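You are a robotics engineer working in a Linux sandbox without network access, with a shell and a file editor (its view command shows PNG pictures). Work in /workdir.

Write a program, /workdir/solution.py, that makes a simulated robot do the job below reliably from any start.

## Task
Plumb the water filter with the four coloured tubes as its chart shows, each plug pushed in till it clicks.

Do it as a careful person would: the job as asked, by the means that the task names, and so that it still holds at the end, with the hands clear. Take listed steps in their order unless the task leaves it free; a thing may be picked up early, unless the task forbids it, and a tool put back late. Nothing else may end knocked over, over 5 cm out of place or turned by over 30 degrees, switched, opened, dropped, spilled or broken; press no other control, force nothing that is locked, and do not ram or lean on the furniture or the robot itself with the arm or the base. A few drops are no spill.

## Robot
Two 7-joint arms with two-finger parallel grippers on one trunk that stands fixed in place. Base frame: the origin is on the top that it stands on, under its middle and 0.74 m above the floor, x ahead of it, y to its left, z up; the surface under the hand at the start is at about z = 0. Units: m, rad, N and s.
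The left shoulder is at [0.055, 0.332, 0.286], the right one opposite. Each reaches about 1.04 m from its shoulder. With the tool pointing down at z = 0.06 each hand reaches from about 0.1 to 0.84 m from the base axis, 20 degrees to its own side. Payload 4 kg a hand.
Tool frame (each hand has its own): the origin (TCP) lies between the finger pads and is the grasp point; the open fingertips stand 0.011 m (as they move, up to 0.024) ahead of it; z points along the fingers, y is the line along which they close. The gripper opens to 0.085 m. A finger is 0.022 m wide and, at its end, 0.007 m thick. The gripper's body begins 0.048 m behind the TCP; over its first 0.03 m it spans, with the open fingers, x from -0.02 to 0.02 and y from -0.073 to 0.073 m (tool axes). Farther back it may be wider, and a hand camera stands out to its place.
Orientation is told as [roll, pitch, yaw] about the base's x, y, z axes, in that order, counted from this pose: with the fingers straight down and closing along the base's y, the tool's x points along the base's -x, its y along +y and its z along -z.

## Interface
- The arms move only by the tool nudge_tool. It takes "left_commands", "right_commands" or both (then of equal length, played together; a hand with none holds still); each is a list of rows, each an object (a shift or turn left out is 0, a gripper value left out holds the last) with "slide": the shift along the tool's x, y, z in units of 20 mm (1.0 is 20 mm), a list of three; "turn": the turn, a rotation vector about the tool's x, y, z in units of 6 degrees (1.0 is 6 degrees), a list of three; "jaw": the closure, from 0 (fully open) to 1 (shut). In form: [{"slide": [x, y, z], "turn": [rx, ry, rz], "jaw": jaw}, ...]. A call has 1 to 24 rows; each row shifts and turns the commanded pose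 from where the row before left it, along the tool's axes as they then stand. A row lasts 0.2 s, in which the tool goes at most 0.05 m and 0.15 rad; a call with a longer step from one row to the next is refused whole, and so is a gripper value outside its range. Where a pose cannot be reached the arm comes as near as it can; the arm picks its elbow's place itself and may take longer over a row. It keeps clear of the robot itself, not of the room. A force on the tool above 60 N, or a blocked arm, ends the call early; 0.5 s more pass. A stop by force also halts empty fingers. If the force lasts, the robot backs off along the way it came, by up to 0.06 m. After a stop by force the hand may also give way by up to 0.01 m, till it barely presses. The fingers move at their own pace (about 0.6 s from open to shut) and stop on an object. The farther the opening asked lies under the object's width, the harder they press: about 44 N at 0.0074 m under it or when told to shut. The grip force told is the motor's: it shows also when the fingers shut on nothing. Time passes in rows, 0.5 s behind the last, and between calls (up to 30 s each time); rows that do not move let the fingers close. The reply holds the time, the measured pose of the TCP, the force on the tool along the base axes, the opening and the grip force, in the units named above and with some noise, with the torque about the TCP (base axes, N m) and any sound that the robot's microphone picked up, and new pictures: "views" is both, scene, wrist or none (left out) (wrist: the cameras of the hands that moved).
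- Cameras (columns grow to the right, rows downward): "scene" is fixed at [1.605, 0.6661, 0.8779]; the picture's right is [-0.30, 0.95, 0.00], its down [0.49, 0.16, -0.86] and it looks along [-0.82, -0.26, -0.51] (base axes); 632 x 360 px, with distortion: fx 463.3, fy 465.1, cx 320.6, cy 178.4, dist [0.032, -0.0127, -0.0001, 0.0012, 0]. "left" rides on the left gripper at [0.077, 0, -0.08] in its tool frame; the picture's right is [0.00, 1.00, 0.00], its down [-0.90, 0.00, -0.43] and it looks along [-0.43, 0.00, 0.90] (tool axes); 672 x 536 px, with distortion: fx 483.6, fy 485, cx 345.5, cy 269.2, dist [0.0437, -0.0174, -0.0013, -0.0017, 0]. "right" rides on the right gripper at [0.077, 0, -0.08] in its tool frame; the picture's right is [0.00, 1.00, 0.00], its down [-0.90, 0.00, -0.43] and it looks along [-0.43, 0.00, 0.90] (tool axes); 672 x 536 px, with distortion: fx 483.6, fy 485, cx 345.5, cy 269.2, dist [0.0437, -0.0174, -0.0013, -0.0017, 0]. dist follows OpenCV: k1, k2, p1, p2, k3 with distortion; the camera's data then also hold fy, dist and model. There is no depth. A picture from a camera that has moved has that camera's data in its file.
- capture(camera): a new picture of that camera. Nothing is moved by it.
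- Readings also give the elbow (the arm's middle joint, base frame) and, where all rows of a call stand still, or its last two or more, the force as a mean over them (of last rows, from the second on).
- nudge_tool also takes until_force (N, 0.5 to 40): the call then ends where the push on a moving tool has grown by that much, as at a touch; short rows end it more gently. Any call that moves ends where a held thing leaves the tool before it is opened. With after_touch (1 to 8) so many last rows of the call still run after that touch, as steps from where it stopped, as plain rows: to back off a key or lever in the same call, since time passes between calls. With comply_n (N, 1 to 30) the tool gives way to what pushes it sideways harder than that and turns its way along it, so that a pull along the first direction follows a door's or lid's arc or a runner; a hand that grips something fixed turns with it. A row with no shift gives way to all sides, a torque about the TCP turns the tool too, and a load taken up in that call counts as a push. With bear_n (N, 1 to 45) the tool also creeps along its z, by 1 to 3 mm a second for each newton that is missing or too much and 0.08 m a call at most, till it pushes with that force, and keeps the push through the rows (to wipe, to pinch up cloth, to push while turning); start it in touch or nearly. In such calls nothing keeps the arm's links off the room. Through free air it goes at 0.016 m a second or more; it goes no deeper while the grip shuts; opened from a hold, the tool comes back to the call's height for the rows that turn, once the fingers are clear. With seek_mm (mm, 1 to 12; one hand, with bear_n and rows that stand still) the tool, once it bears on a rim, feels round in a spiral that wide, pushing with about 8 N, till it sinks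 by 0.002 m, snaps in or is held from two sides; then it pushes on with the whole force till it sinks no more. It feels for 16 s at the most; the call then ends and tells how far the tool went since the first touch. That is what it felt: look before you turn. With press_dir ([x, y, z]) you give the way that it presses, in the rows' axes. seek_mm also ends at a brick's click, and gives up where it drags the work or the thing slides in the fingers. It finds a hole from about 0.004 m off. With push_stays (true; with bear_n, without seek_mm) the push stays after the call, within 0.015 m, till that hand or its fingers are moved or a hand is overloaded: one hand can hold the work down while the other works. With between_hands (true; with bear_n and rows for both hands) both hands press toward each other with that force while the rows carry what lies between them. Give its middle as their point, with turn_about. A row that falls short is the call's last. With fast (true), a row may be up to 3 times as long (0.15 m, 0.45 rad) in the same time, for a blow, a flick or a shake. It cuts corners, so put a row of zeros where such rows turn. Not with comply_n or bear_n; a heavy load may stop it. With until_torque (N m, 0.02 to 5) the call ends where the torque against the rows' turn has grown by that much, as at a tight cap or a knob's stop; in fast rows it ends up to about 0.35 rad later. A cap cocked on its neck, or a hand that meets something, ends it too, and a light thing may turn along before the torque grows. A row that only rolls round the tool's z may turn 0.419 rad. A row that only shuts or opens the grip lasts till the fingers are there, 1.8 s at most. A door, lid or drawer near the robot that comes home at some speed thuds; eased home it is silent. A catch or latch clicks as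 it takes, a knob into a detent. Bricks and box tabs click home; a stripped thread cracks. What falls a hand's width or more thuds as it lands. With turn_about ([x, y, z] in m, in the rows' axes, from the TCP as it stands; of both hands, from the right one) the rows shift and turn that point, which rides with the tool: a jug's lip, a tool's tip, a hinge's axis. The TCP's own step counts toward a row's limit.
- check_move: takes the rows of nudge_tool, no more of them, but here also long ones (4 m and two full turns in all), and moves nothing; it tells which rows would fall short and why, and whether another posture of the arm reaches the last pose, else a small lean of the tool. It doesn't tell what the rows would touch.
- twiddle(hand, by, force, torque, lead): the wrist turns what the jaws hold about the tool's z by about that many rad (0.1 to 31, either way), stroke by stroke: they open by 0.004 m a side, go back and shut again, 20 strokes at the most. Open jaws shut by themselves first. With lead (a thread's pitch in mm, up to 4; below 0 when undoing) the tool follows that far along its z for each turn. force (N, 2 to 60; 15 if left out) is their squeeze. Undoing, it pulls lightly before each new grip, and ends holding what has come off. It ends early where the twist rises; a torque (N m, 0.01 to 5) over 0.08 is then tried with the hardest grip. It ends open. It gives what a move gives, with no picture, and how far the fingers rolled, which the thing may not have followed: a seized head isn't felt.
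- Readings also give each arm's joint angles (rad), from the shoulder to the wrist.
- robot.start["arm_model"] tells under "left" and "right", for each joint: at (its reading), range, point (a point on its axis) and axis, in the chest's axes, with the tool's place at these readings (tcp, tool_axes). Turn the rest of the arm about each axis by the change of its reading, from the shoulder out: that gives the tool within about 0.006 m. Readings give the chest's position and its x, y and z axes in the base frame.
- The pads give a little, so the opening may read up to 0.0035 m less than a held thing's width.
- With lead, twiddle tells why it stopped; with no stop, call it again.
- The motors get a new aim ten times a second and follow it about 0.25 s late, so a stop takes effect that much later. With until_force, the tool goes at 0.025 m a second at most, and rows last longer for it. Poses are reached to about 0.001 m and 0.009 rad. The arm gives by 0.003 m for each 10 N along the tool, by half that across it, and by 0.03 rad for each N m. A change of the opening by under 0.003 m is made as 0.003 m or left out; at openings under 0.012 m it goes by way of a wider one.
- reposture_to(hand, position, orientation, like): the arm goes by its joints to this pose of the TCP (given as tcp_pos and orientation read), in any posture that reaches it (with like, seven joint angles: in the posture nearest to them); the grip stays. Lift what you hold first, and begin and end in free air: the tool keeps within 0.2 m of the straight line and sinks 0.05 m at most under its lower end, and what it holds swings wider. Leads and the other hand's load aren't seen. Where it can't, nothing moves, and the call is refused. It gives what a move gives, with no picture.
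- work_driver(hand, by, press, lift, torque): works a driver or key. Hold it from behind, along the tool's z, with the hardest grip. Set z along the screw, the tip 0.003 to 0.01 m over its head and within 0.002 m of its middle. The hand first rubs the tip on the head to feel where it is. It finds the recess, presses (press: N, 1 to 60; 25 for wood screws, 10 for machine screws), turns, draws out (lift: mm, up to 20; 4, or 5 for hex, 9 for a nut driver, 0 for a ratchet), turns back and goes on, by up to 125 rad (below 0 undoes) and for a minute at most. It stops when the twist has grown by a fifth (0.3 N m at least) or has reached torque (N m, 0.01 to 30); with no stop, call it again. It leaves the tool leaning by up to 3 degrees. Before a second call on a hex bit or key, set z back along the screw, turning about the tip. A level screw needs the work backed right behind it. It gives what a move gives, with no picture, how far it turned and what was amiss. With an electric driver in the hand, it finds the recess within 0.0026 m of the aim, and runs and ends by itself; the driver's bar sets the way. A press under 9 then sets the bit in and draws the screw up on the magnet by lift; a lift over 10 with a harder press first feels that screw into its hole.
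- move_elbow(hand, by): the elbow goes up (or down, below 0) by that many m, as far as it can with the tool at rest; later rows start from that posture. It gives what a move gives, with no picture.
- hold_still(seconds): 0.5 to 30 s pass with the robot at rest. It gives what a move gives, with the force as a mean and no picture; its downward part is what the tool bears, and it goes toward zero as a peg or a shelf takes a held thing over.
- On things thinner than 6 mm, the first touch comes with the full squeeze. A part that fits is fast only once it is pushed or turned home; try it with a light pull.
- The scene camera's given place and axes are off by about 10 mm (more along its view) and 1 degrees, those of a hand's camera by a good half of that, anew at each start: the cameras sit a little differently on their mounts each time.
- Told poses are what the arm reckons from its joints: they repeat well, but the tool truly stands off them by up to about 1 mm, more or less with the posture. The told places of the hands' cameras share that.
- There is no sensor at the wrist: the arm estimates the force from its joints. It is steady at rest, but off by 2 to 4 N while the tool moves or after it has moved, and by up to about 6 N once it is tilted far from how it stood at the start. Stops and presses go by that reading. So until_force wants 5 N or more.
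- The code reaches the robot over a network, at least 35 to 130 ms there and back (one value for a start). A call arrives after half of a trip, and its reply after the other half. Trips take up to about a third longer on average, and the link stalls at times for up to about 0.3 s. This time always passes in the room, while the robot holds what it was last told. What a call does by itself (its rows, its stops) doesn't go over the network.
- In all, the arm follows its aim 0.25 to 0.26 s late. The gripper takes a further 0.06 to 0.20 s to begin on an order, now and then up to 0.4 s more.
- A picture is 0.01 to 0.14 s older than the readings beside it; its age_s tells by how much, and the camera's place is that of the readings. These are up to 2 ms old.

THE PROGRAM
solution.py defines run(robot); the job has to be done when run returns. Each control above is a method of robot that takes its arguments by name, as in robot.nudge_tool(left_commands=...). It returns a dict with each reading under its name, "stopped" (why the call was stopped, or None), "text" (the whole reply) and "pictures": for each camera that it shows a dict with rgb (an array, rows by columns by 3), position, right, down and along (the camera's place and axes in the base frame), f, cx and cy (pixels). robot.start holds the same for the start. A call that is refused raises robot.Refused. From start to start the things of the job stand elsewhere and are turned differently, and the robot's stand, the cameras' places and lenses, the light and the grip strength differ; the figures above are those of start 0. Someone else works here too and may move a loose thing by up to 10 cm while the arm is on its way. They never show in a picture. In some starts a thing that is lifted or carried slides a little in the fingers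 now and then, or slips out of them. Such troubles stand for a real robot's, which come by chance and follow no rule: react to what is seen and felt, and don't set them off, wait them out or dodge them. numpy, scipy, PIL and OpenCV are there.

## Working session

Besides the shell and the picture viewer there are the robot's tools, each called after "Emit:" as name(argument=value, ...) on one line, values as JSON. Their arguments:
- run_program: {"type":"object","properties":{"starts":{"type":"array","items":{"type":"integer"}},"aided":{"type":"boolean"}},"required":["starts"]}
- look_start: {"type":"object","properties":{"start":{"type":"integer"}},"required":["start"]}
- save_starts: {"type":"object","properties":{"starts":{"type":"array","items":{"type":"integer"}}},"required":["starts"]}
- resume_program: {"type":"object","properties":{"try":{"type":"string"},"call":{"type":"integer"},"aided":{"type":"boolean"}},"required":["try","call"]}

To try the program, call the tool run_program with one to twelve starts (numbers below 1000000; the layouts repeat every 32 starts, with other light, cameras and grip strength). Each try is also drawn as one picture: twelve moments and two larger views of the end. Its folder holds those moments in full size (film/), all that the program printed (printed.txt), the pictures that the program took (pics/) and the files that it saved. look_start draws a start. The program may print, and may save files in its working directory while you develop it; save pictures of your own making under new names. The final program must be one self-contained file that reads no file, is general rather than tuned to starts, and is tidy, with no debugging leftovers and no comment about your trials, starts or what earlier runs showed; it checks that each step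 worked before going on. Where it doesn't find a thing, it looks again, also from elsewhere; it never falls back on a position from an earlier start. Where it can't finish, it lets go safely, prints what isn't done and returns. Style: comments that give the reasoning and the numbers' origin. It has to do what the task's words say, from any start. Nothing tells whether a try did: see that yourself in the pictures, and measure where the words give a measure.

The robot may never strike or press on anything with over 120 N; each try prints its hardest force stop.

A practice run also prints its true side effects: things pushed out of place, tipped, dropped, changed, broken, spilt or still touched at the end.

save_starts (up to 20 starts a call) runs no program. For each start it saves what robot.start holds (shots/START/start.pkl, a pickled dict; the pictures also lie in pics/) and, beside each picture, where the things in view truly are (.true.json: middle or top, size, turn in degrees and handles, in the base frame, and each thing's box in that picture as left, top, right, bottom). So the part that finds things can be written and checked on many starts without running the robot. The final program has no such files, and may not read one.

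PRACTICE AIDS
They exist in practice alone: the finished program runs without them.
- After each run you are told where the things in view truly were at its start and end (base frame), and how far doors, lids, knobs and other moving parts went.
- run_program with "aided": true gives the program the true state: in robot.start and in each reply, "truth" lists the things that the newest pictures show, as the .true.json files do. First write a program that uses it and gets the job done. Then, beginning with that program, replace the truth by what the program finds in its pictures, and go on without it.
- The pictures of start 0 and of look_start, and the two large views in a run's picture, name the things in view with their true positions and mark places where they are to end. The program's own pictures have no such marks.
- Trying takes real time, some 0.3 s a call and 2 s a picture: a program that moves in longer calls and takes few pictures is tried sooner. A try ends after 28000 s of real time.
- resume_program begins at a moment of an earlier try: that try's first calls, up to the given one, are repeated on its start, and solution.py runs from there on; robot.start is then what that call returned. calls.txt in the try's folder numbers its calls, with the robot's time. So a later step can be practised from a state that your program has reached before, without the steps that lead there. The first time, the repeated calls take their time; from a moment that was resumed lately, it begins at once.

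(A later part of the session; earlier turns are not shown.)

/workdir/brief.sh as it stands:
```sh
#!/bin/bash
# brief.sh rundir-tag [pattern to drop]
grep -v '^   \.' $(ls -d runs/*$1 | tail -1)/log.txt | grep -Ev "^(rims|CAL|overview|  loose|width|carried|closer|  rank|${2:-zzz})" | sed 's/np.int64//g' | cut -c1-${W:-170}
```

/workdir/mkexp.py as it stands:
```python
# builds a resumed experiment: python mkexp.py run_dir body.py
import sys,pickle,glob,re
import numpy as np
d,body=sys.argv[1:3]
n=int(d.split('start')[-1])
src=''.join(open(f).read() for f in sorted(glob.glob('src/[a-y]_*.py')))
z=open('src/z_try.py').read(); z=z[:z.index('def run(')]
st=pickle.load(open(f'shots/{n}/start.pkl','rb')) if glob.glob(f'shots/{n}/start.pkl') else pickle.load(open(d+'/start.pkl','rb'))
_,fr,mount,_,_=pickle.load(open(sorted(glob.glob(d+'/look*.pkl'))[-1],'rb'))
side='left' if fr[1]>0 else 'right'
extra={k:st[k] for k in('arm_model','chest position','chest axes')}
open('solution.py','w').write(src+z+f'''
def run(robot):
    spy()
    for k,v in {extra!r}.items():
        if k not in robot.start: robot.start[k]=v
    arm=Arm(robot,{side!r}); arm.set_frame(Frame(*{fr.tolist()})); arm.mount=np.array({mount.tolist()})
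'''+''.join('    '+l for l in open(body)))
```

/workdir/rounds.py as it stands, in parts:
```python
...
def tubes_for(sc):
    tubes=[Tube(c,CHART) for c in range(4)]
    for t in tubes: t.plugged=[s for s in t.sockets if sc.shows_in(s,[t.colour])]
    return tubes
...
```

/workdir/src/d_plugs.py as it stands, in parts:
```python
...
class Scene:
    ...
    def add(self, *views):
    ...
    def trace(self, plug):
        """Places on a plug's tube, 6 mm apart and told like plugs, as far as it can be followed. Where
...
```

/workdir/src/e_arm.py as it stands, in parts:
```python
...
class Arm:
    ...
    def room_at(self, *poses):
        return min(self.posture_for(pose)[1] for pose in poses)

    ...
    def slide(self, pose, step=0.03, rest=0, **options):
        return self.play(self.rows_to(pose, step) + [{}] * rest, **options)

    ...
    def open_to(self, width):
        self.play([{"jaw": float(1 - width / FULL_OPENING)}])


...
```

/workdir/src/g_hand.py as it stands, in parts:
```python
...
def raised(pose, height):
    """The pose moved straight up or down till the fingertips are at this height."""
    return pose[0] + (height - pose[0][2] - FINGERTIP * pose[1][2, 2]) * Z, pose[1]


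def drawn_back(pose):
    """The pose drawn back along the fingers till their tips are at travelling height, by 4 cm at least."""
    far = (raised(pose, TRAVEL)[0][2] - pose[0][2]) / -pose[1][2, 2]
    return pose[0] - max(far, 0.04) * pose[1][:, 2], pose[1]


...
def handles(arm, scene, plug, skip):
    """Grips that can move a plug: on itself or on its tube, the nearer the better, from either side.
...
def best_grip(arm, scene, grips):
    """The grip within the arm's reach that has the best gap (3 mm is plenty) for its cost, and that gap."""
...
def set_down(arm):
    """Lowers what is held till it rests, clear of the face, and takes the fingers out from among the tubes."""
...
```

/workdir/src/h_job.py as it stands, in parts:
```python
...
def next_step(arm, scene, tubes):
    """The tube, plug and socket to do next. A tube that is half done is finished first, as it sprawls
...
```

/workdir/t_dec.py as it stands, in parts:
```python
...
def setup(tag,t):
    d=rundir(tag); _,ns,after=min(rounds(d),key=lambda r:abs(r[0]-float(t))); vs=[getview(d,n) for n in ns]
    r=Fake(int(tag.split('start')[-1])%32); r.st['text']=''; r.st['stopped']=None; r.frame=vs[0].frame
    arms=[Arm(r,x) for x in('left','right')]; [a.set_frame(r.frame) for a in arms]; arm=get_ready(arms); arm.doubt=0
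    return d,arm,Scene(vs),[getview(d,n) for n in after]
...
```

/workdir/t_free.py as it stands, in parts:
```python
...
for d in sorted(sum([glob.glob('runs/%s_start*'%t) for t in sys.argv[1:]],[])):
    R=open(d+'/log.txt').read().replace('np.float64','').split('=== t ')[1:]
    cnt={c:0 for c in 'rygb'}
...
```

Emit:
resume_program(try="023_start119", call=438)

```text
start 119: the program ran to its end; ended at 761 s after 53 calls; force stops 2, the hardest at 73 N; side effects: none; picture: runs/025_start119/film.png
truly, at the start (base frame, m): red tube middle [0.721, 0.38, 0.006]; red tube plug middle [0.609, 0.416, 0.008], turned 52.0 degrees; red tube plug middle [0.649, 0.474, 0.008], turned 57.0 degrees; yellow tube middle [0.472, 0.195, 0.004]; yellow tube plug middle [0.392, 0.284, 0.008], turned 22.0 degrees; yellow tube plug middle [0.466, 0.314, 0.008], turned 22.0 degrees; green tube middle [0.766, 0.436, 0.006]; green tube plug middle [0.718, 0.551, 0.008], turned 7.0 degrees; green tube plug middle [0.802, 0.548, 0.008], turned 3.0 degrees; blue tube middle [0.677, 0.344, 0.006]; blue tube plug middle [0.57, 0.401, 0.008], turned 44.0 degrees; blue tube plug middle [0.631, 0.452, 0.008], turned 43.0 degrees
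truly, at the end (base frame, m): red tube middle [0.516, 0.309, 0.021]; red tube plug middle [0.375, 0.314, 0.04], turned 46.0 degrees; yellow tube middle [0.548, 0.339, 0.046]; yellow tube plug middle [0.423, 0.363, 0.04], turned 45.0 degrees; yellow tube plug middle [0.545, 0.484, 0.04], turned 44.0 degrees; green tube middle [0.601, 0.392, 0.027]; green tube plug middle [0.46, 0.4, 0.04], turned 45.0 degrees; green tube plug middle [0.593, 0.533, 0.04], turned 45.0 degrees; blue tube middle [0.733, 0.516, 0.023]; blue tube plug middle [0.63, 0.569, 0.04], turned 44.0 degrees; blue tube plug middle [0.678, 0.618, 0.04], turned 45.0 degrees; chrome dome cover middle [0.86, 0.705, 0.016], turned 45.0 degrees; worn cartridge middle [0.826, 0.782, 0.039], turned 45.0 degrees; new cartridge middle [0.939, 0.655, 0.039], turned 45.0 degrees; brass ring nut middle [1.037, 0.663, 0.008], turned 45.0 degrees
out 0.0032603429482307485
click False
out 0.0008210267732650239
out 0.0026691137928045814
click False
out 0.0006499164223893548
0 out 0.0007606327346555818
3 out 0.0008591154824036992
2 out -0.00011898038400453247
6 out -0.00012801854906076618
```

```bash
cd /workdir && cat > e1.py <<'E'
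def both():
    robot.capture(camera='left'); robot.capture(camera='scene')
both()
print(arm.force)
set_down(arm) if False else None
arm.holding=True
arm.slide(raised(arm.aim, 0.009), 0.005, until_force=6); both(); print(arm.force)
arm.open_to(0.034); both(); print(arm.force)
arm.holding=False
arm.slide(drawn_back(arm.aim), 0.015); both(); print(arm.force)
arm.open_to(0.085); both(); print(arm.force)
E
python mkexp.py runs/023_start119 e1.py
```

```text
(no output)
```

Emit:
resume_program(try="023_start119", call=265)

```text
start 119: the program ran to its end; ended at 443 s after 14 calls; force stops 0; side effects: yellow tube is still touched; picture: runs/026_start119/film.png
truly, at the start (base frame, m): red tube middle [0.721, 0.38, 0.006]; red tube plug middle [0.609, 0.416, 0.008], turned 52.0 degrees; red tube plug middle [0.649, 0.474, 0.008], turned 57.0 degrees; yellow tube middle [0.472, 0.195, 0.004]; yellow tube plug middle [0.392, 0.284, 0.008], turned 22.0 degrees; yellow tube plug middle [0.466, 0.314, 0.008], turned 22.0 degrees; green tube middle [0.766, 0.436, 0.006]; green tube plug middle [0.718, 0.551, 0.008], turned 7.0 degrees; green tube plug middle [0.802, 0.548, 0.008], turned 3.0 degrees; blue tube middle [0.677, 0.344, 0.006]; blue tube plug middle [0.57, 0.401, 0.008], turned 44.0 degrees; blue tube plug middle [0.631, 0.452, 0.008], turned 43.0 degrees
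truly, at the end (base frame, m): red tube middle [0.513, 0.289, 0.015]; red tube plug middle [0.374, 0.314, 0.04], turned 45.0 degrees; red tube plug middle [0.557, 0.442, 0.009], turned 1.0 degrees; yellow tube middle [0.532, 0.335, 0.061]; yellow tube plug middle [0.423, 0.363, 0.04], turned 44.0 degrees; yellow tube plug middle [0.544, 0.484, 0.04], turned 43.0 degrees; green tube middle [0.606, 0.382, 0.006]; green tube plug middle [0.63, 0.499, 0.008], turned -38.0 degrees; green tube plug middle [0.726, 0.437, 0.008], turned -48.0 degrees; blue tube middle [0.733, 0.516, 0.023]; blue tube plug middle [0.63, 0.569, 0.04], turned 44.0 degrees; blue tube plug middle [0.678, 0.618, 0.04], turned 45.0 degrees
[-4.31324287 -0.91974774 -1.5       ]
[-2.82829361 -1.13170457  0.9       ]
[-2.96983845 -0.08520323  0.36      ]
[-5.09125222  0.70650607 -2.4       ]
[-3.09727285  1.23000036 -1.62      ]
```

```bash
cd /workdir && ls runs/026_start119/pics; python - <<'E'
from PIL import Image
import glob,numpy as np
L=sorted(glob.glob('runs/026_start119/pics/*left.*g'))[-5:]; S=sorted(glob.glob('runs/026_start119/pics/*scene.*g'))[-5:]
print(L,S)
a=np.hstack([np.array(Image.open(f).convert('RGB').rotate(180).resize((380,303))) for f in L])
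b=np.hstack([np.array(Image.open(f).convert('RGB').crop((240,130,400,270)).resize((380,332),Image.LANCZOS)) for f in S])
Image.fromarray(np.vstack([a,b])).save('v/a.png')
E
```

```text
307_left.json
307_left.png
308_scene.json
308_scene.png
310_left.json
310_left.png
311_scene.json
311_scene.png
313_left.json
313_left.png
314_scene.json
314_scene.png
316_left.json
316_left.png
317_scene.json
317_scene.png
319_left.json
319_left.png
320_scene.json
320_scene.png
['runs/026_start119/pics/307_left.png', 'runs/026_start119/pics/310_left.png', 'runs/026_start119/pics/313_left.png', 'runs/026_start119/pics/316_left.png', 'runs/026_start119/pics/319_left.png'] ['runs/026_start119/pics/308_scene.png', 'runs/026_start119/pics/311_scene.png', 'runs/026_start119/pics/314_scene.png', 'runs/026_start119/pics/317_scene.png', 'runs/026_start119/pics/320_scene.png']
```

View /workdir/v/a.png

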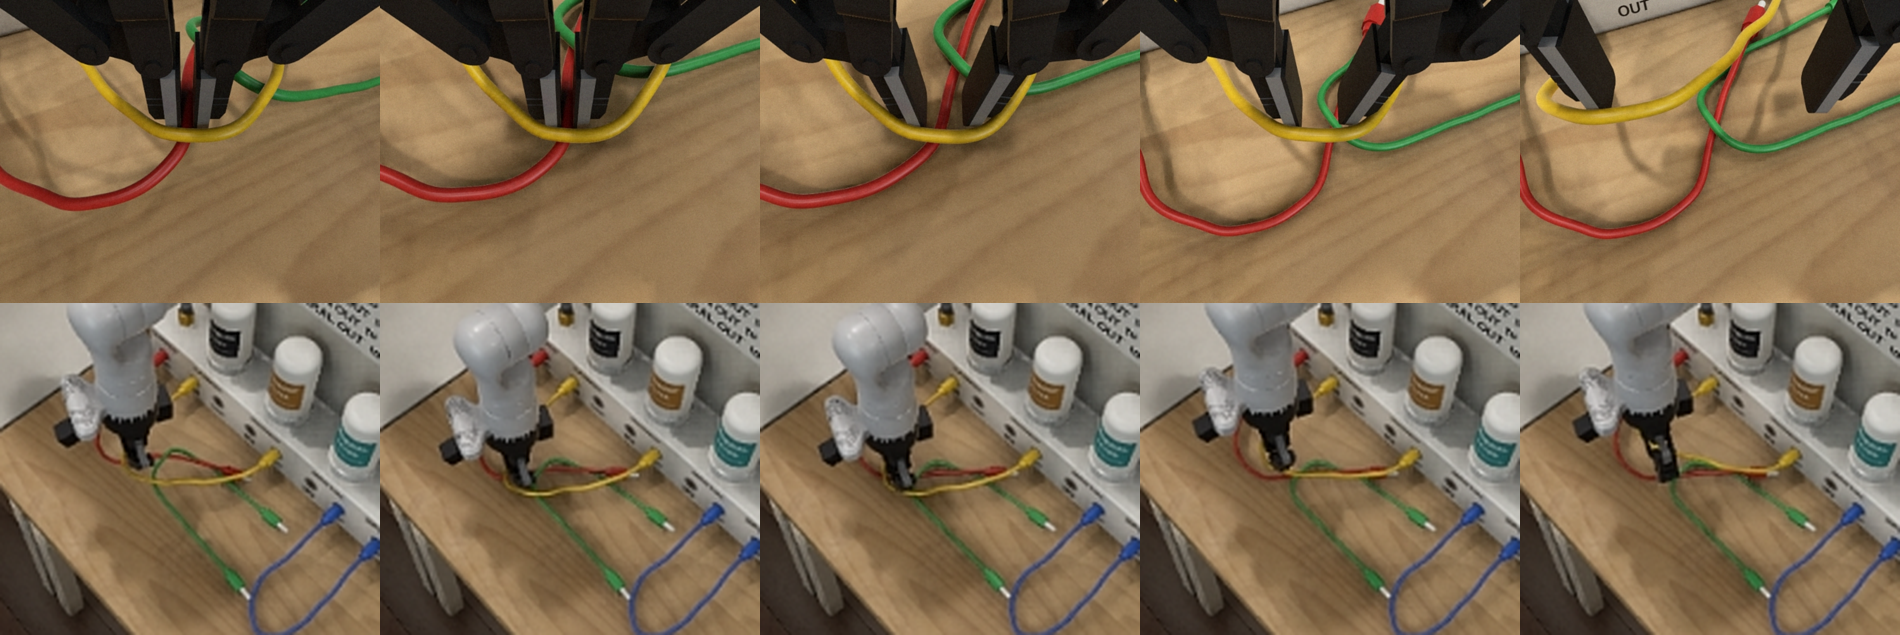

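```bash
cd /workdir && for s in 107 121 97; do echo "--- $s"; ./brief.sh 023_start$s 'before|down short|touch|push|$' | sed 's/np.float64//g; s/filled {.*//' | cut -c1-140; done; grep -c thud runs/023*/log.txt; grep -c blocked runs/023*/log.txt
```

```text
--- 107
=== t 47.3 filled set() home 
next <b 125.9 51.0 8.0 yaw -0.9 pitch -1.5 m1.00> 7
grip (20, 0, False) sink 3.4 gap 4.0 
=== t 102.8 
next <b 109.9 2.5 9.3 yaw 53.6 pitch -1.4 m0.99> 6
grip (20, 0, False) sink 3.4 gap 3.4 
=== t 160.1 
next <y 71.4 -149.1 7.9 yaw -3.4 pitch 1.8 m0.99> 4
grip (20, 0, False) sink 3.4 gap 4.0 
=== t 211.3 
next <y 94.3 -150.7 8.6 yaw 46.8 pitch -4.7 m0.99> 1
grip (20, 7, False) sink 2.9 gap 3.9 
=== t 255.8 
next <r 67.7 103.8 9.6 yaw 79.1 pitch -3.3 m0.77> 0
FREE gap -1000.0
TROUBLE no room for the fingers on the tube
=== t 275.4 
next <r 67.9 101.9 10.6 yaw 73.3 pitch -6.7 m0.78> 0
FREE gap -1000.0
handle <r 175.9 245.1 15.3 yaw -21.3 pitch 10.5 m0.00> 0.006 ((9.0), (24.0), False) sink 6.0 gap 2.6
free place [22.2, -148.99, 0.0] [-0.0, -0.0, 15.0] cost 0.263 False to [56.19, -34.01, 10.59]
=== t 316.3 
next <r 68.5 163.7 20.0 yaw -15.9 pitch 2.7 m0.79> 0
TROUBLE the plug has moved
=== t 340.2 
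next <r 56.8 182.4 5.2 yaw -55.0 pitch 2.3 m0.84> 0
TRAP blue [15, 16]
handle <r 218.3 122.8 3.0 yaw -41.1 pitch -8.5 m0.00> 0.006 (18, 0, False) sink 0.2 gap -1.5
free place [0.9, -58.16, 0.0] [-0.0, -0.0, 30.0] cost 0.121 False to [98.35, 86.5, 5.17]
=== t 382.4 
next <r 75.1 95.6 7.6 yaw -7.9 pitch -2.1 m0.98> 0
grip (20, 7, False) sink 0.8 gap 2.4 
SEEK depth 12.7 [-12.75, 0.18, -0.28] stopped in row 2 (left hand): it sank and bears again, or is held from two sides; the commanded pose i
=== t 441.6 
next <r 88.6 -153.1 36.7 yaw -88.1 pitch -1.6 m0.98> 3
grip (20, -14, False) sink 6.5 gap 3.1 
=== t 489.2 
next <g 60.5 206.0 6.7 yaw -26.0 pitch -0.1 m1.00> 2
TRAP blue [15, 16, 45, 46, 47, 48, 49, 50, 51, 52, 53, 60, 61, 62]
handle <g 216.7 142.2 3.0 yaw 4.5 pitch -0.6 m0.00> 0.006 (-18, 0, False) sink -1.6 gap 2.5
free place [2.84, -45.56, 0.0] [0.0, 0.0, 45.0] cost 0.071 True to [85.46, 109.03, 6.68]
=== t 524.3 
next <g 63.7 29.9 9.4 yaw 23.6 pitch -2.0 m1.00> 2
FREE gap -5.8
handle <g 97.9 46.0 3.8 yaw 24.5 pitch 3.1 m0.00> 0.006 (0, 0, False) sink 2.2 gap 4.0
free place [20.09, 39.7, 0.0] [0.0, 0.0, -15.0] cost 0.055 True to [75.67, 64.92, 8.0]
=== t 556.8 
next <g 79.3 78.6 6.2 yaw 10.3 pitch -2.8 m1.00> 2
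grip (20, 14, False) sink -1.4 gap 3.7 
=== t 602.4 
next <g 94.2 85.7 7.6 yaw -48.0 pitch 0.8 m1.00> 5
grip (20, 0, False) sink 3.5 gap 4.0 
=== t 643.1 
--- 121
=== t 47.3 filled set() home 
next <b 66.8 -26.1 10.3 yaw -13.7 pitch -1.4 m1.00> 7
grip (20, 0, False) sink 3.4 gap 4.5 
=== t 110.2 
next <b 97.6 6.8 11.5 yaw 53.0 pitch -9.8 m0.99> 6
FREE gap -6.4
handle <b 148.9 75.6 10.8 yaw 50.6 pitch 4.7 m0.00> 0.006 (0, 0, False) sink 6.0 gap 4.0
free place [-9.55, 89.38, 0.0] [0.0, 0.0, -30.0] cost 0.155 False to [70.85, 112.08, 11.36]
=== t 166.5 
next <b 54.1 133.2 7.8 yaw 19.2 pitch -2.3 m0.99> 6
grip (20, 0, False) sink 3.4 gap 3.1 
=== t 222.2 
next <y 74.9 -163.0 9.3 yaw 2.0 pitch 1.1 m1.00> 4
grip (20, 0, False) sink 3.4 gap 4.2 
=== t 290.1 
next <y 99.2 -154.7 7.8 yaw 51.8 pitch 5.6 m0.99> 1
grip (20, 0, False) sink 3.4 gap 3.5 
=== t 333.7 
next <g 52.1 186.5 9.4 yaw -28.7 pitch 0.1 m1.00> 2
TRAP blue [7, 8, 9, 10, 11, 12, 44, 45, 46, 47, 48, 49, 50, 51, 52, 53, 54, 55]
TROUBLE no room for the fingers on the tube
=== t 355.7 
next <g 53.0 185.9 10.4 yaw -28.6 pitch -0.7 m1.00> 2
TRAP blue [6, 7, 8, 9, 10, 11, 12, 44, 45, 46, 47, 48, 49, 50, 51, 52, 53]
TROUBLE no room for the fingers on the tube
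=== t 379.4 
next <g 52.1 186.4 9.1 yaw -28.7 pitch 0.3 m1.00> 2
grip (20, 0, False) sink 3.4 gap 3.9 
SEEK depth 12.3 [-12.3, -0.13, 0.01] stopped in row 2 (right hand): it sank and bears again, or is held from two sides; the commanded pose i
=== t 436.1 
next <g 137.2 157.8 9.7 yaw -73.3 pitch -2.4 m0.99> 5
grip (20, -21, False) sink 1.2 gap 2.8 
=== t 495.2 
next <r 88.1 30.1 10.6 yaw 15.4 pitch 2.9 m0.97> 0
FREE gap -4.2
handle <r 183.0 57.8 3.0 yaw 15.8 pitch 0.1 m0.00> 0.006 (0, 0, False) sink 2.0 gap 3.7
free place [50.0, 19.97, 0.0] [0.0, 0.0, -45.0] cost 0.125 False to [141.14, 100.56, 10.74]
=== t 533.9 
next <r 93.3 57.2 8.6 yaw -28.5 pitch 1.7 m1.00> 0
FREE gap -2.6
handle <r 198.3 -3.0 3.0 yaw -30.6 pitch 0.8 m0.00> 0.006 (0, 0, False) sink 1.8 gap 3.3
free place [0.03, -29.76, 0.0] [0.0, 0.0, 45.0] cost 0.122 False to [92.12, -28.72, 6.96]
=== t 580.1 
next <r 87.2 101.2 8.0 yaw -17.9 pitch 2.5 m0.99> 3
FREE gap -1.7
handle <r 135.0 86.6 3.7 yaw -16.7 pitch 0.9 m0.00> 0.006 (0, 0, False) sink 2.5 gap 3.5
free place [90.0, -10.0, 0.0] [0.0, 0.0, 0.0] cost 0.091 True to [161.73, 91.41, 8.01]
=== t 615.4 
next <r 110.1 -22.5 9.4 yaw -12.3 pitch 0.1 m1.00> 0
grip (20, 7, False) sink 0.8 gap 1.2 woven
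=== t 668.1 
next <r 130.0 18.8 7.2 yaw -61.7 pitch -2.2 m0.97> 3
grip (20, -21, False) sink -1.0 gap 0.5 
=== t 721.2 
--- 97
=== t 56.0 filled set() home 
next <b 69.1 -38.8 8.9 yaw 18.7 pitch -1.8 m0.99> 7
FREE gap -2.4
handle <b 116.1 -21.8 4.1 yaw 22.3 pitch 2.3 m0.00> 0.006 (0, 0, False) sink 2.7 gap 3.4
free place [-19.94, 19.79, 0.0] [-0.0, -0.0, -15.0] cost 0.039 True to [55.56, -20.03, 8.0]
=== t 91.3 filled set() home 
next <b 46.0 -8.7 8.9 yaw 4.5 pitch -1.5 m1.00> 7
grip (20, 0, False) sink 3.4 gap 4.1 
=== t 147.1 
next <b 134.6 -26.6 11.4 yaw 69.3 pitch -1.7 m0.95> 6
grip (20, -21, False) sink 0.4 gap 0.5 
=== t 203.9 
next <y 64.3 -169.4 10.0 yaw 3.6 pitch 0.2 m0.99> 4
grip (20, 0, False) sink 3.5 gap 3.9 
=== t 254.7 
next <y 92.6 -151.9 7.6 yaw 49.8 pitch 3.2 m0.99> 1
grip (20, 0, False) sink 3.4 gap 3.1 
=== t 298.9 
next <r 129.1 29.9 9.5 yaw -13.0 pitch 2.3 m0.90> 0
FREE gap -5.9
handle <r 166.8 20.7 4.9 yaw -14.2 pitch 2.4 m0.00> 0.006 (0, 0, False) sink 3.5 gap 4.3
free place [60.0, 0.0, 0.0] [0.0, 0.0, 0.0] cost 0.070 True to [174.78, 29.29, 8.0]
=== t 334.9 
next <r 152.1 -2.4 6.7 yaw -34.9 pitch -1.4 m0.99> 0
FREE gap -8.6
handle <r 198.3 -34.6 3.0 yaw -36.4 pitch 4.2 m0.00> 0.006 (0, 0, False) sink 1.2 gap 3.0
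free place [60.0, -10.0, 0.0] [0.0, 0.0, 0.0] cost 0.106 True to [196.82, -10.91, 8.0]
=== t 373.1 
next <r 209.9 -13.7 8.0 yaw -34.8 pitch -2.7 m0.99> 0
grip (20, 0, False) sink 3.4 gap 3.7 
=== t 421.7 
next <r 179.8 -27.4 5.8 yaw -70.6 pitch -0.8 m0.98> 3
FREE gap -6.6
handle <r 199.7 -92.8 3.0 yaw -76.6 pitch 0.8 m0.00> 0.006 (0, 0, False) sink 1.8 gap 4.3
free place [-69.86, 10.08, 0.0] [0.0, 0.0, 30.0] cost 0.132 False to [99.62, -33.34, 8.0]
=== t 462.1 
next <r 82.1 -36.1 9.6 yaw -45.9 pitch -4.7 m1.00> 3
grip (20, 0, False) sink 6.2 gap 4.3 
SEEK depth 13.1 [-13.1, -0.01, -0.62] stopped in row 2 (left hand): it sank and bears again, or is held from two sides; the commanded pose i
=== t 507.0 
next <g 119.6 74.7 8.8 yaw -9.2 pitch -1.3 m1.00> 2
grip (20, 0, False) sink 3.4 gap 3.9 
=== t 553.7 
next <g 142.6 149.3 7.1 yaw -64.0 pitch -1.4 m0.99> 5
FREE gap -7.7
handle <g 158.3 114.2 3.7 yaw -70.3 pitch 2.3 m0.00> 0.006 (0, 0, False) sink 2.2 gap 3.1
free place [0.49, -49.56, 0.0] [0.0, 0.0, 45.0] cost 0.081 True to [127.59, 92.93, 7.99]
=== t 585.4 
next <g 138.4 93.2 7.8 yaw -63.7 pitch -2.4 m1.00> 5
grip (20, 0, False) sink 3.4 gap 3.8 
=== t 627.7 
runs/023_start107/log.txt:0
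runs/023_start109/log.txt:0
runs/023_start111/log.txt:0
runs/023_start112/log.txt:0
runs/023_start113/log.txt:0
runs/023_start114/log.txt:0
runs/023_start119/log.txt:0
runs/023_start121/log.txt:0
runs/023_start122/log.txt:0
runs/023_start124/log.txt:0
runs/023_start151/log.txt:0
runs/023_start97/log.txt:0
runs/023_start107/log.txt:0
runs/023_start109/log.txt:0
runs/023_start111/log.txt:0
runs/023_start112/log.txt:0
runs/023_start113/log.txt:0
runs/023_start114/log.txt:0
runs/023_start119/log.txt:0
runs/023_start121/log.txt:0
runs/023_start122/log.txt:0
runs/023_start124/log.txt:0
runs/023_start151/log.txt:1
runs/023_start97/log.txt:0
```

```bash
cd /workdir && python rounds.py 023_start107 47 255 316 489; cp v/a.png v/b.png; python rounds.py 023_start121 47 333 379 436; grep blocked runs/023_start151/log.txt | cut -c1-250
```

```text
47 [29, 31, 33, 35, 37] [40, 47] 31843
255 [162, 164, 166, 168, 170] [173] 36964
316 [199, 201, 203, 205, 207] [212] 38196
489 [305, 307, 309, 311, 313] [318] 34676
47 [24, 26, 33, 35, 38] [41, 48] 31788
333 [207, 209, 212, 214, 216] [219] 34367
379 [241, 243, 245, 250, 252] [256, 263] 36793
436 [275, 277, 280, 282, 284] [289, 296] 34898
   . 299 t454 rows7 p [106.9, -115.8, 177.7] off [-38.1, 124.2, -62.3] [16.2, 12.9, -6.4] F [-10.9, 14.8, -14.5] w 0.0816 q [1.06, 1.0, 1.69, 1.9, -1.02, 1.22, 1.78] room 0.088 STOP stopped in row 6 (left hand): the arm was blocked; the commanded pos
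```

View /workdir/v/b.png

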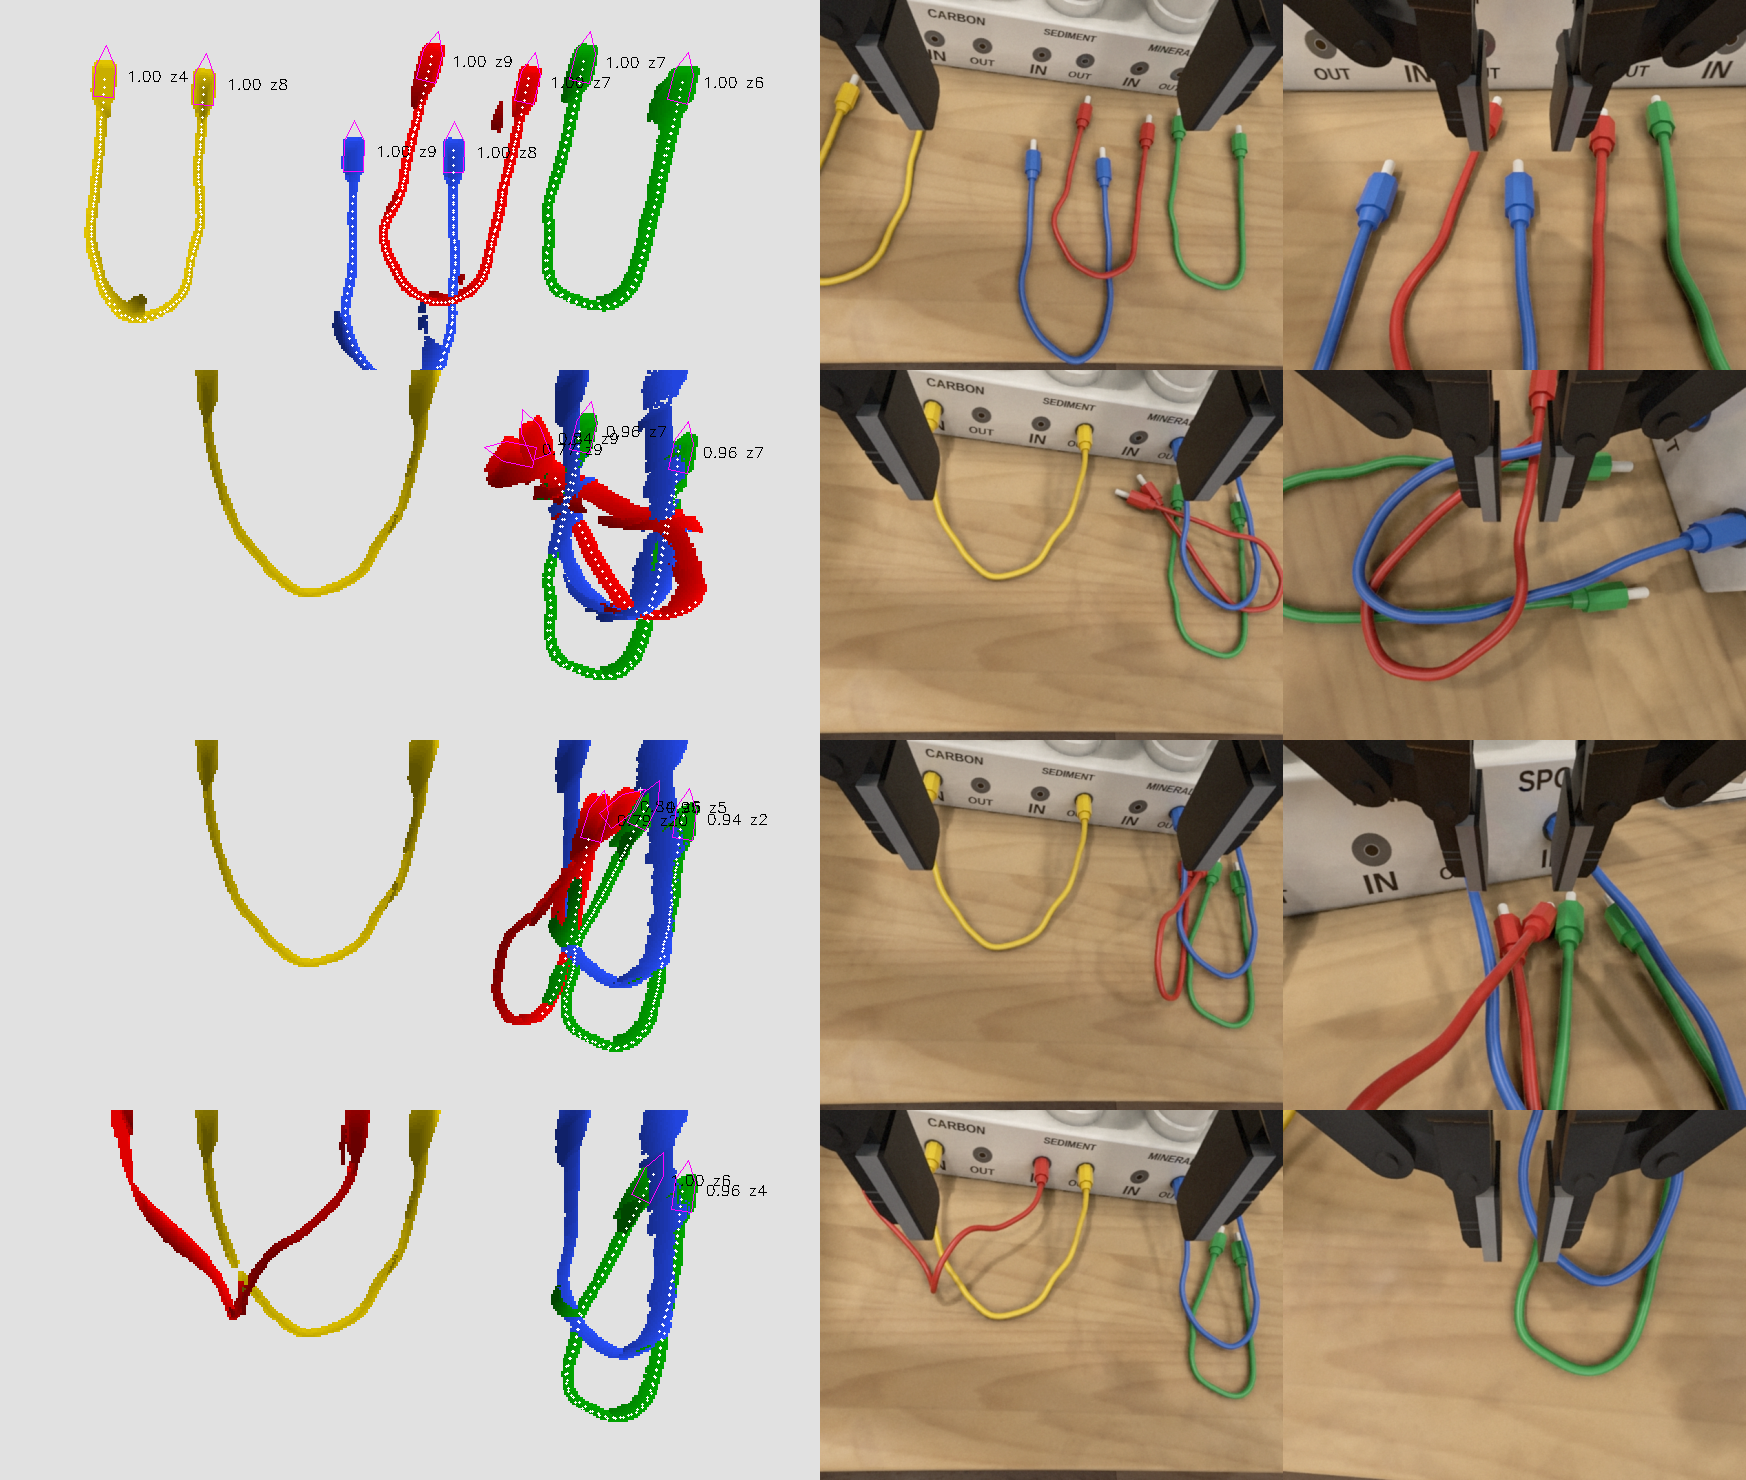

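View /workdir/v/a.png

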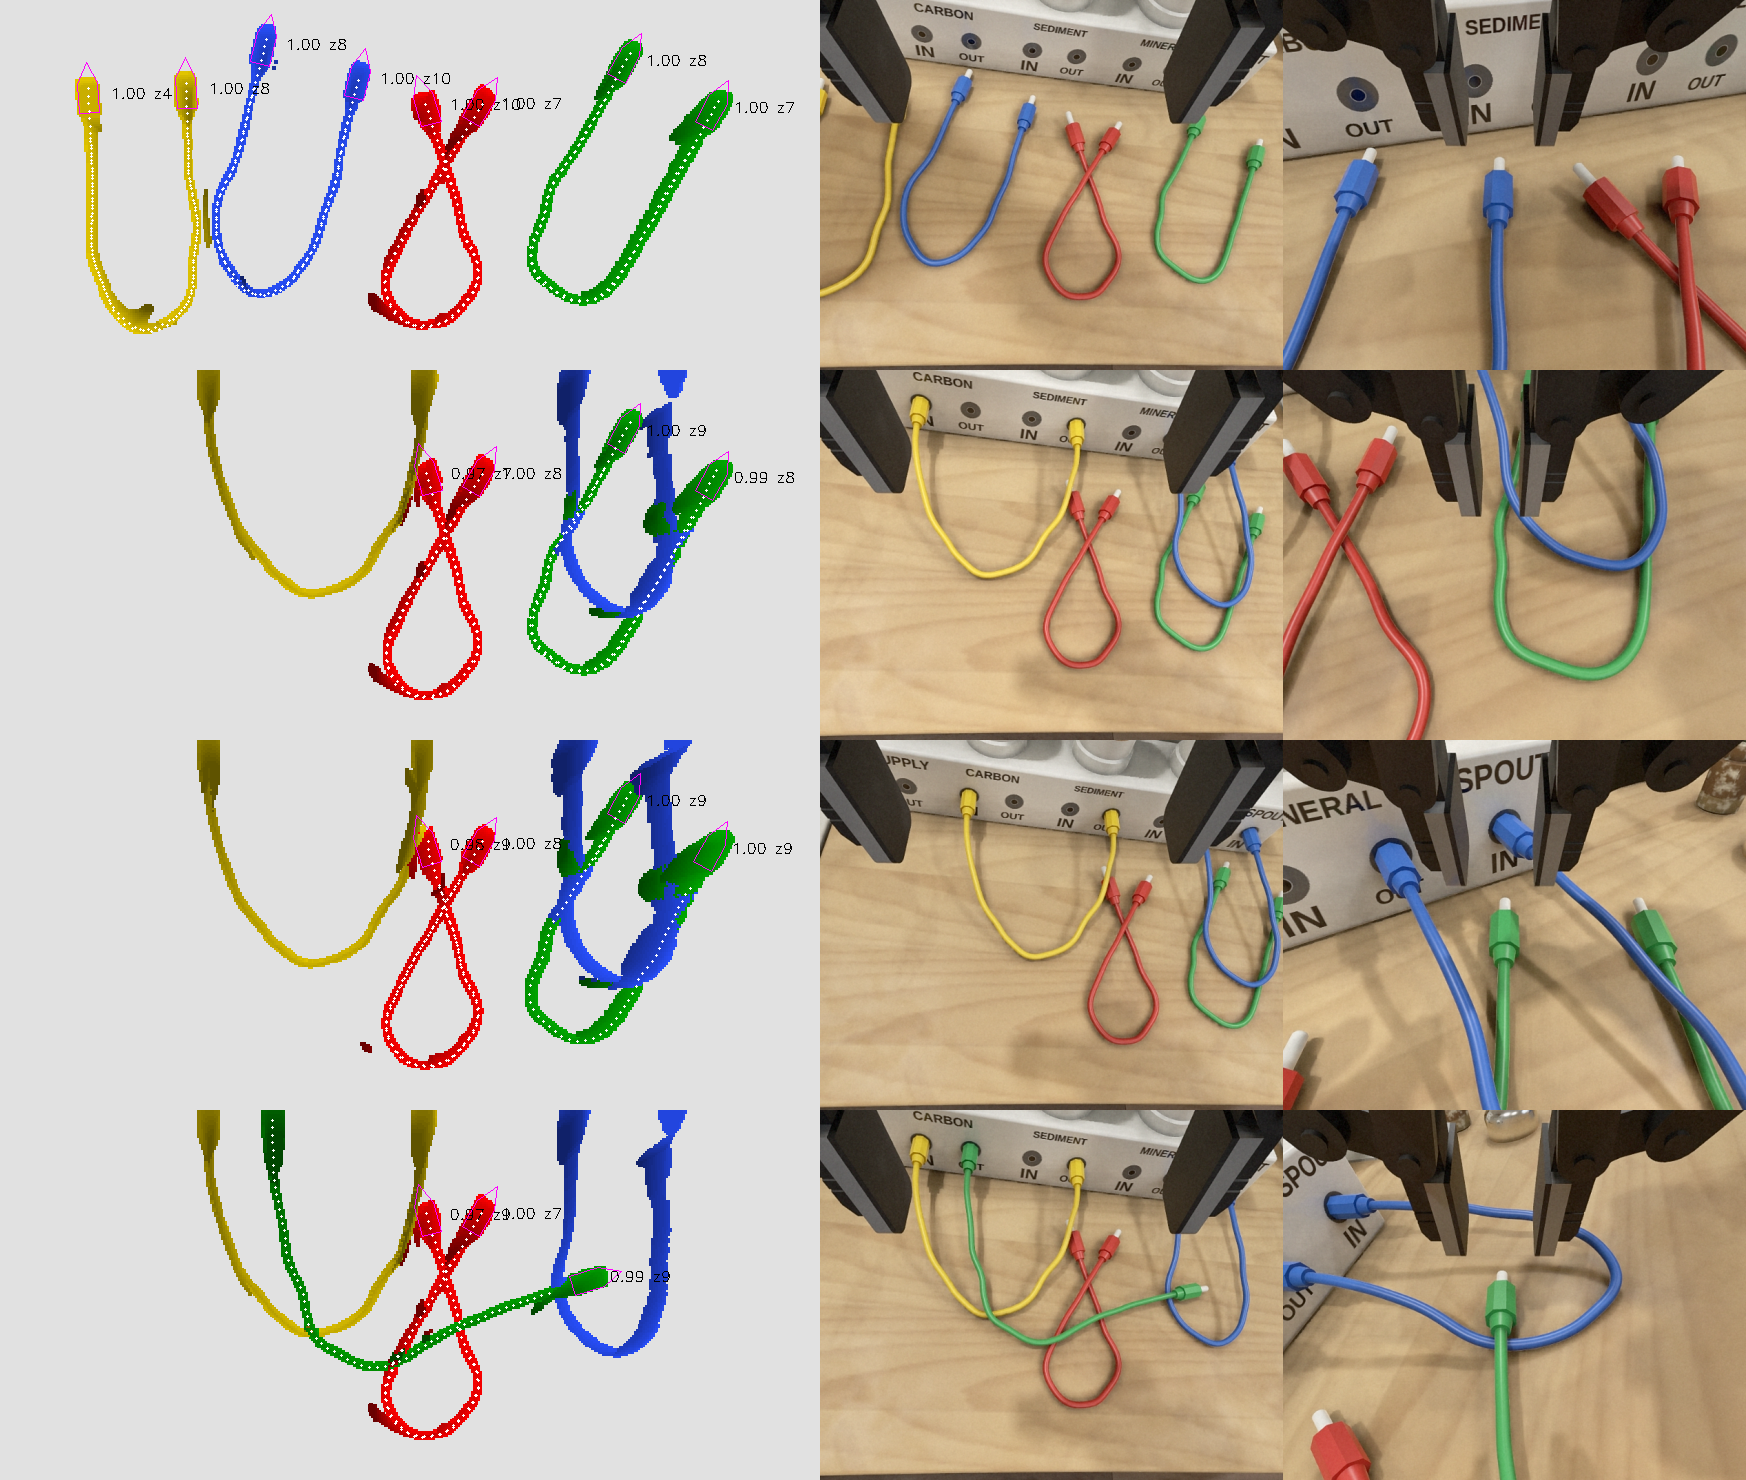

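```bash
cd /workdir && cat > t_h.py <<'E'
from t_dec import *
d,arm,sc,after=setup(sys.argv[1],sys.argv[2]); tubes=tubes_for(sc)
tube,plug,socket=next_step(arm,sc,tubes); skip=int(sys.argv[3])
for k in range(2):
  G=handles(arm,sc,plug,skip); print(len(sc.trace(plug)),len(G)); g,gap=best_grip(arm,sc,G); print('best',g and P(g.thing),gap)
  for thing,group in list((t,list(g)) for t,g in itertools.groupby(G,lambda g:g.thing))[::3]:
    g,gap=best_grip(arm,sc,list(group))
    print((1000*thing.middle).round(),round(np.degrees(thing.yaw)),g and g.lean,'gap %.1f'%(1000*gap),g and 'cost %.1f room %.1f'%(1000*g.cost,1000*arm.room_at(g.pose,drawn_back(g.pose))))
  sc.add(after[0])
E
python t_h.py 023_start121 333 11 | sed 's/np.float64//g'
```

```text
  rank <r 86.8 30.7 7.9 yaw 15.9 pitch 3.4 m0.97> 0 now 2.00 later 2.54 gap -5.7
  rank <g 52.1 186.5 9.4 yaw -28.7 pitch 0.1 m1.00> 2 now 2.54 later 3.50 gap 3.8
66 412
best <g 175.6 122.5 3.0 yaw -18.1 pitch -0.1 m0.00> 0.0034310628818577356
[136. 136.   5.] -36 ((10.0), (15.0), False) gap -5.5 cost 2.4 room 33.5
[152. 128.   3.] -20 (18, 0, False) gap -2.7 cost 1.3 room 46.1
[170. 124.   3.] -15 (0, 0, False) gap 1.8 cost -0.2 room 73.0
[187. 118.   3.] -19 (0, 0, False) gap 3.4 cost 0.3 room 73.1
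[204. 114.   3.] -1 (0, 0, False) gap 2.5 cost 0.7 room 73.0
[222. 119.   3.] 37 (0, 0, False) gap 1.3 cost 1.2 room 73.1
[234. 135.   3.] 62 (0, 0, False) gap 3.0 cost 1.8 room 73.4
[241. 152.   3.] 84 (-18, 0, False) gap 1.6 cost 4.7 room 72.0
[236. 170.   3.] 121 (0, 12, True) gap 1.6 cost 5.5 room 47.6
[222. 183.   3.] 146 (0, 12, True) gap 2.6 cost 6.0 room 63.9
[207. 192.   3.] 148 (18, 0, True) gap -2.6 cost 5.1 room 55.1
[191. 202.   3.] 151 (0, 0, True) gap -10.5 cost 3.9 room 73.2
[175. 210.   3.] 148 (0, 0, True) gap -10.7 cost 4.3 room 73.1
[160. 219.   3.] 150 (0, 0, True) gap -10.8 cost 4.8 room 73.2
5 0
best None -1.0
```

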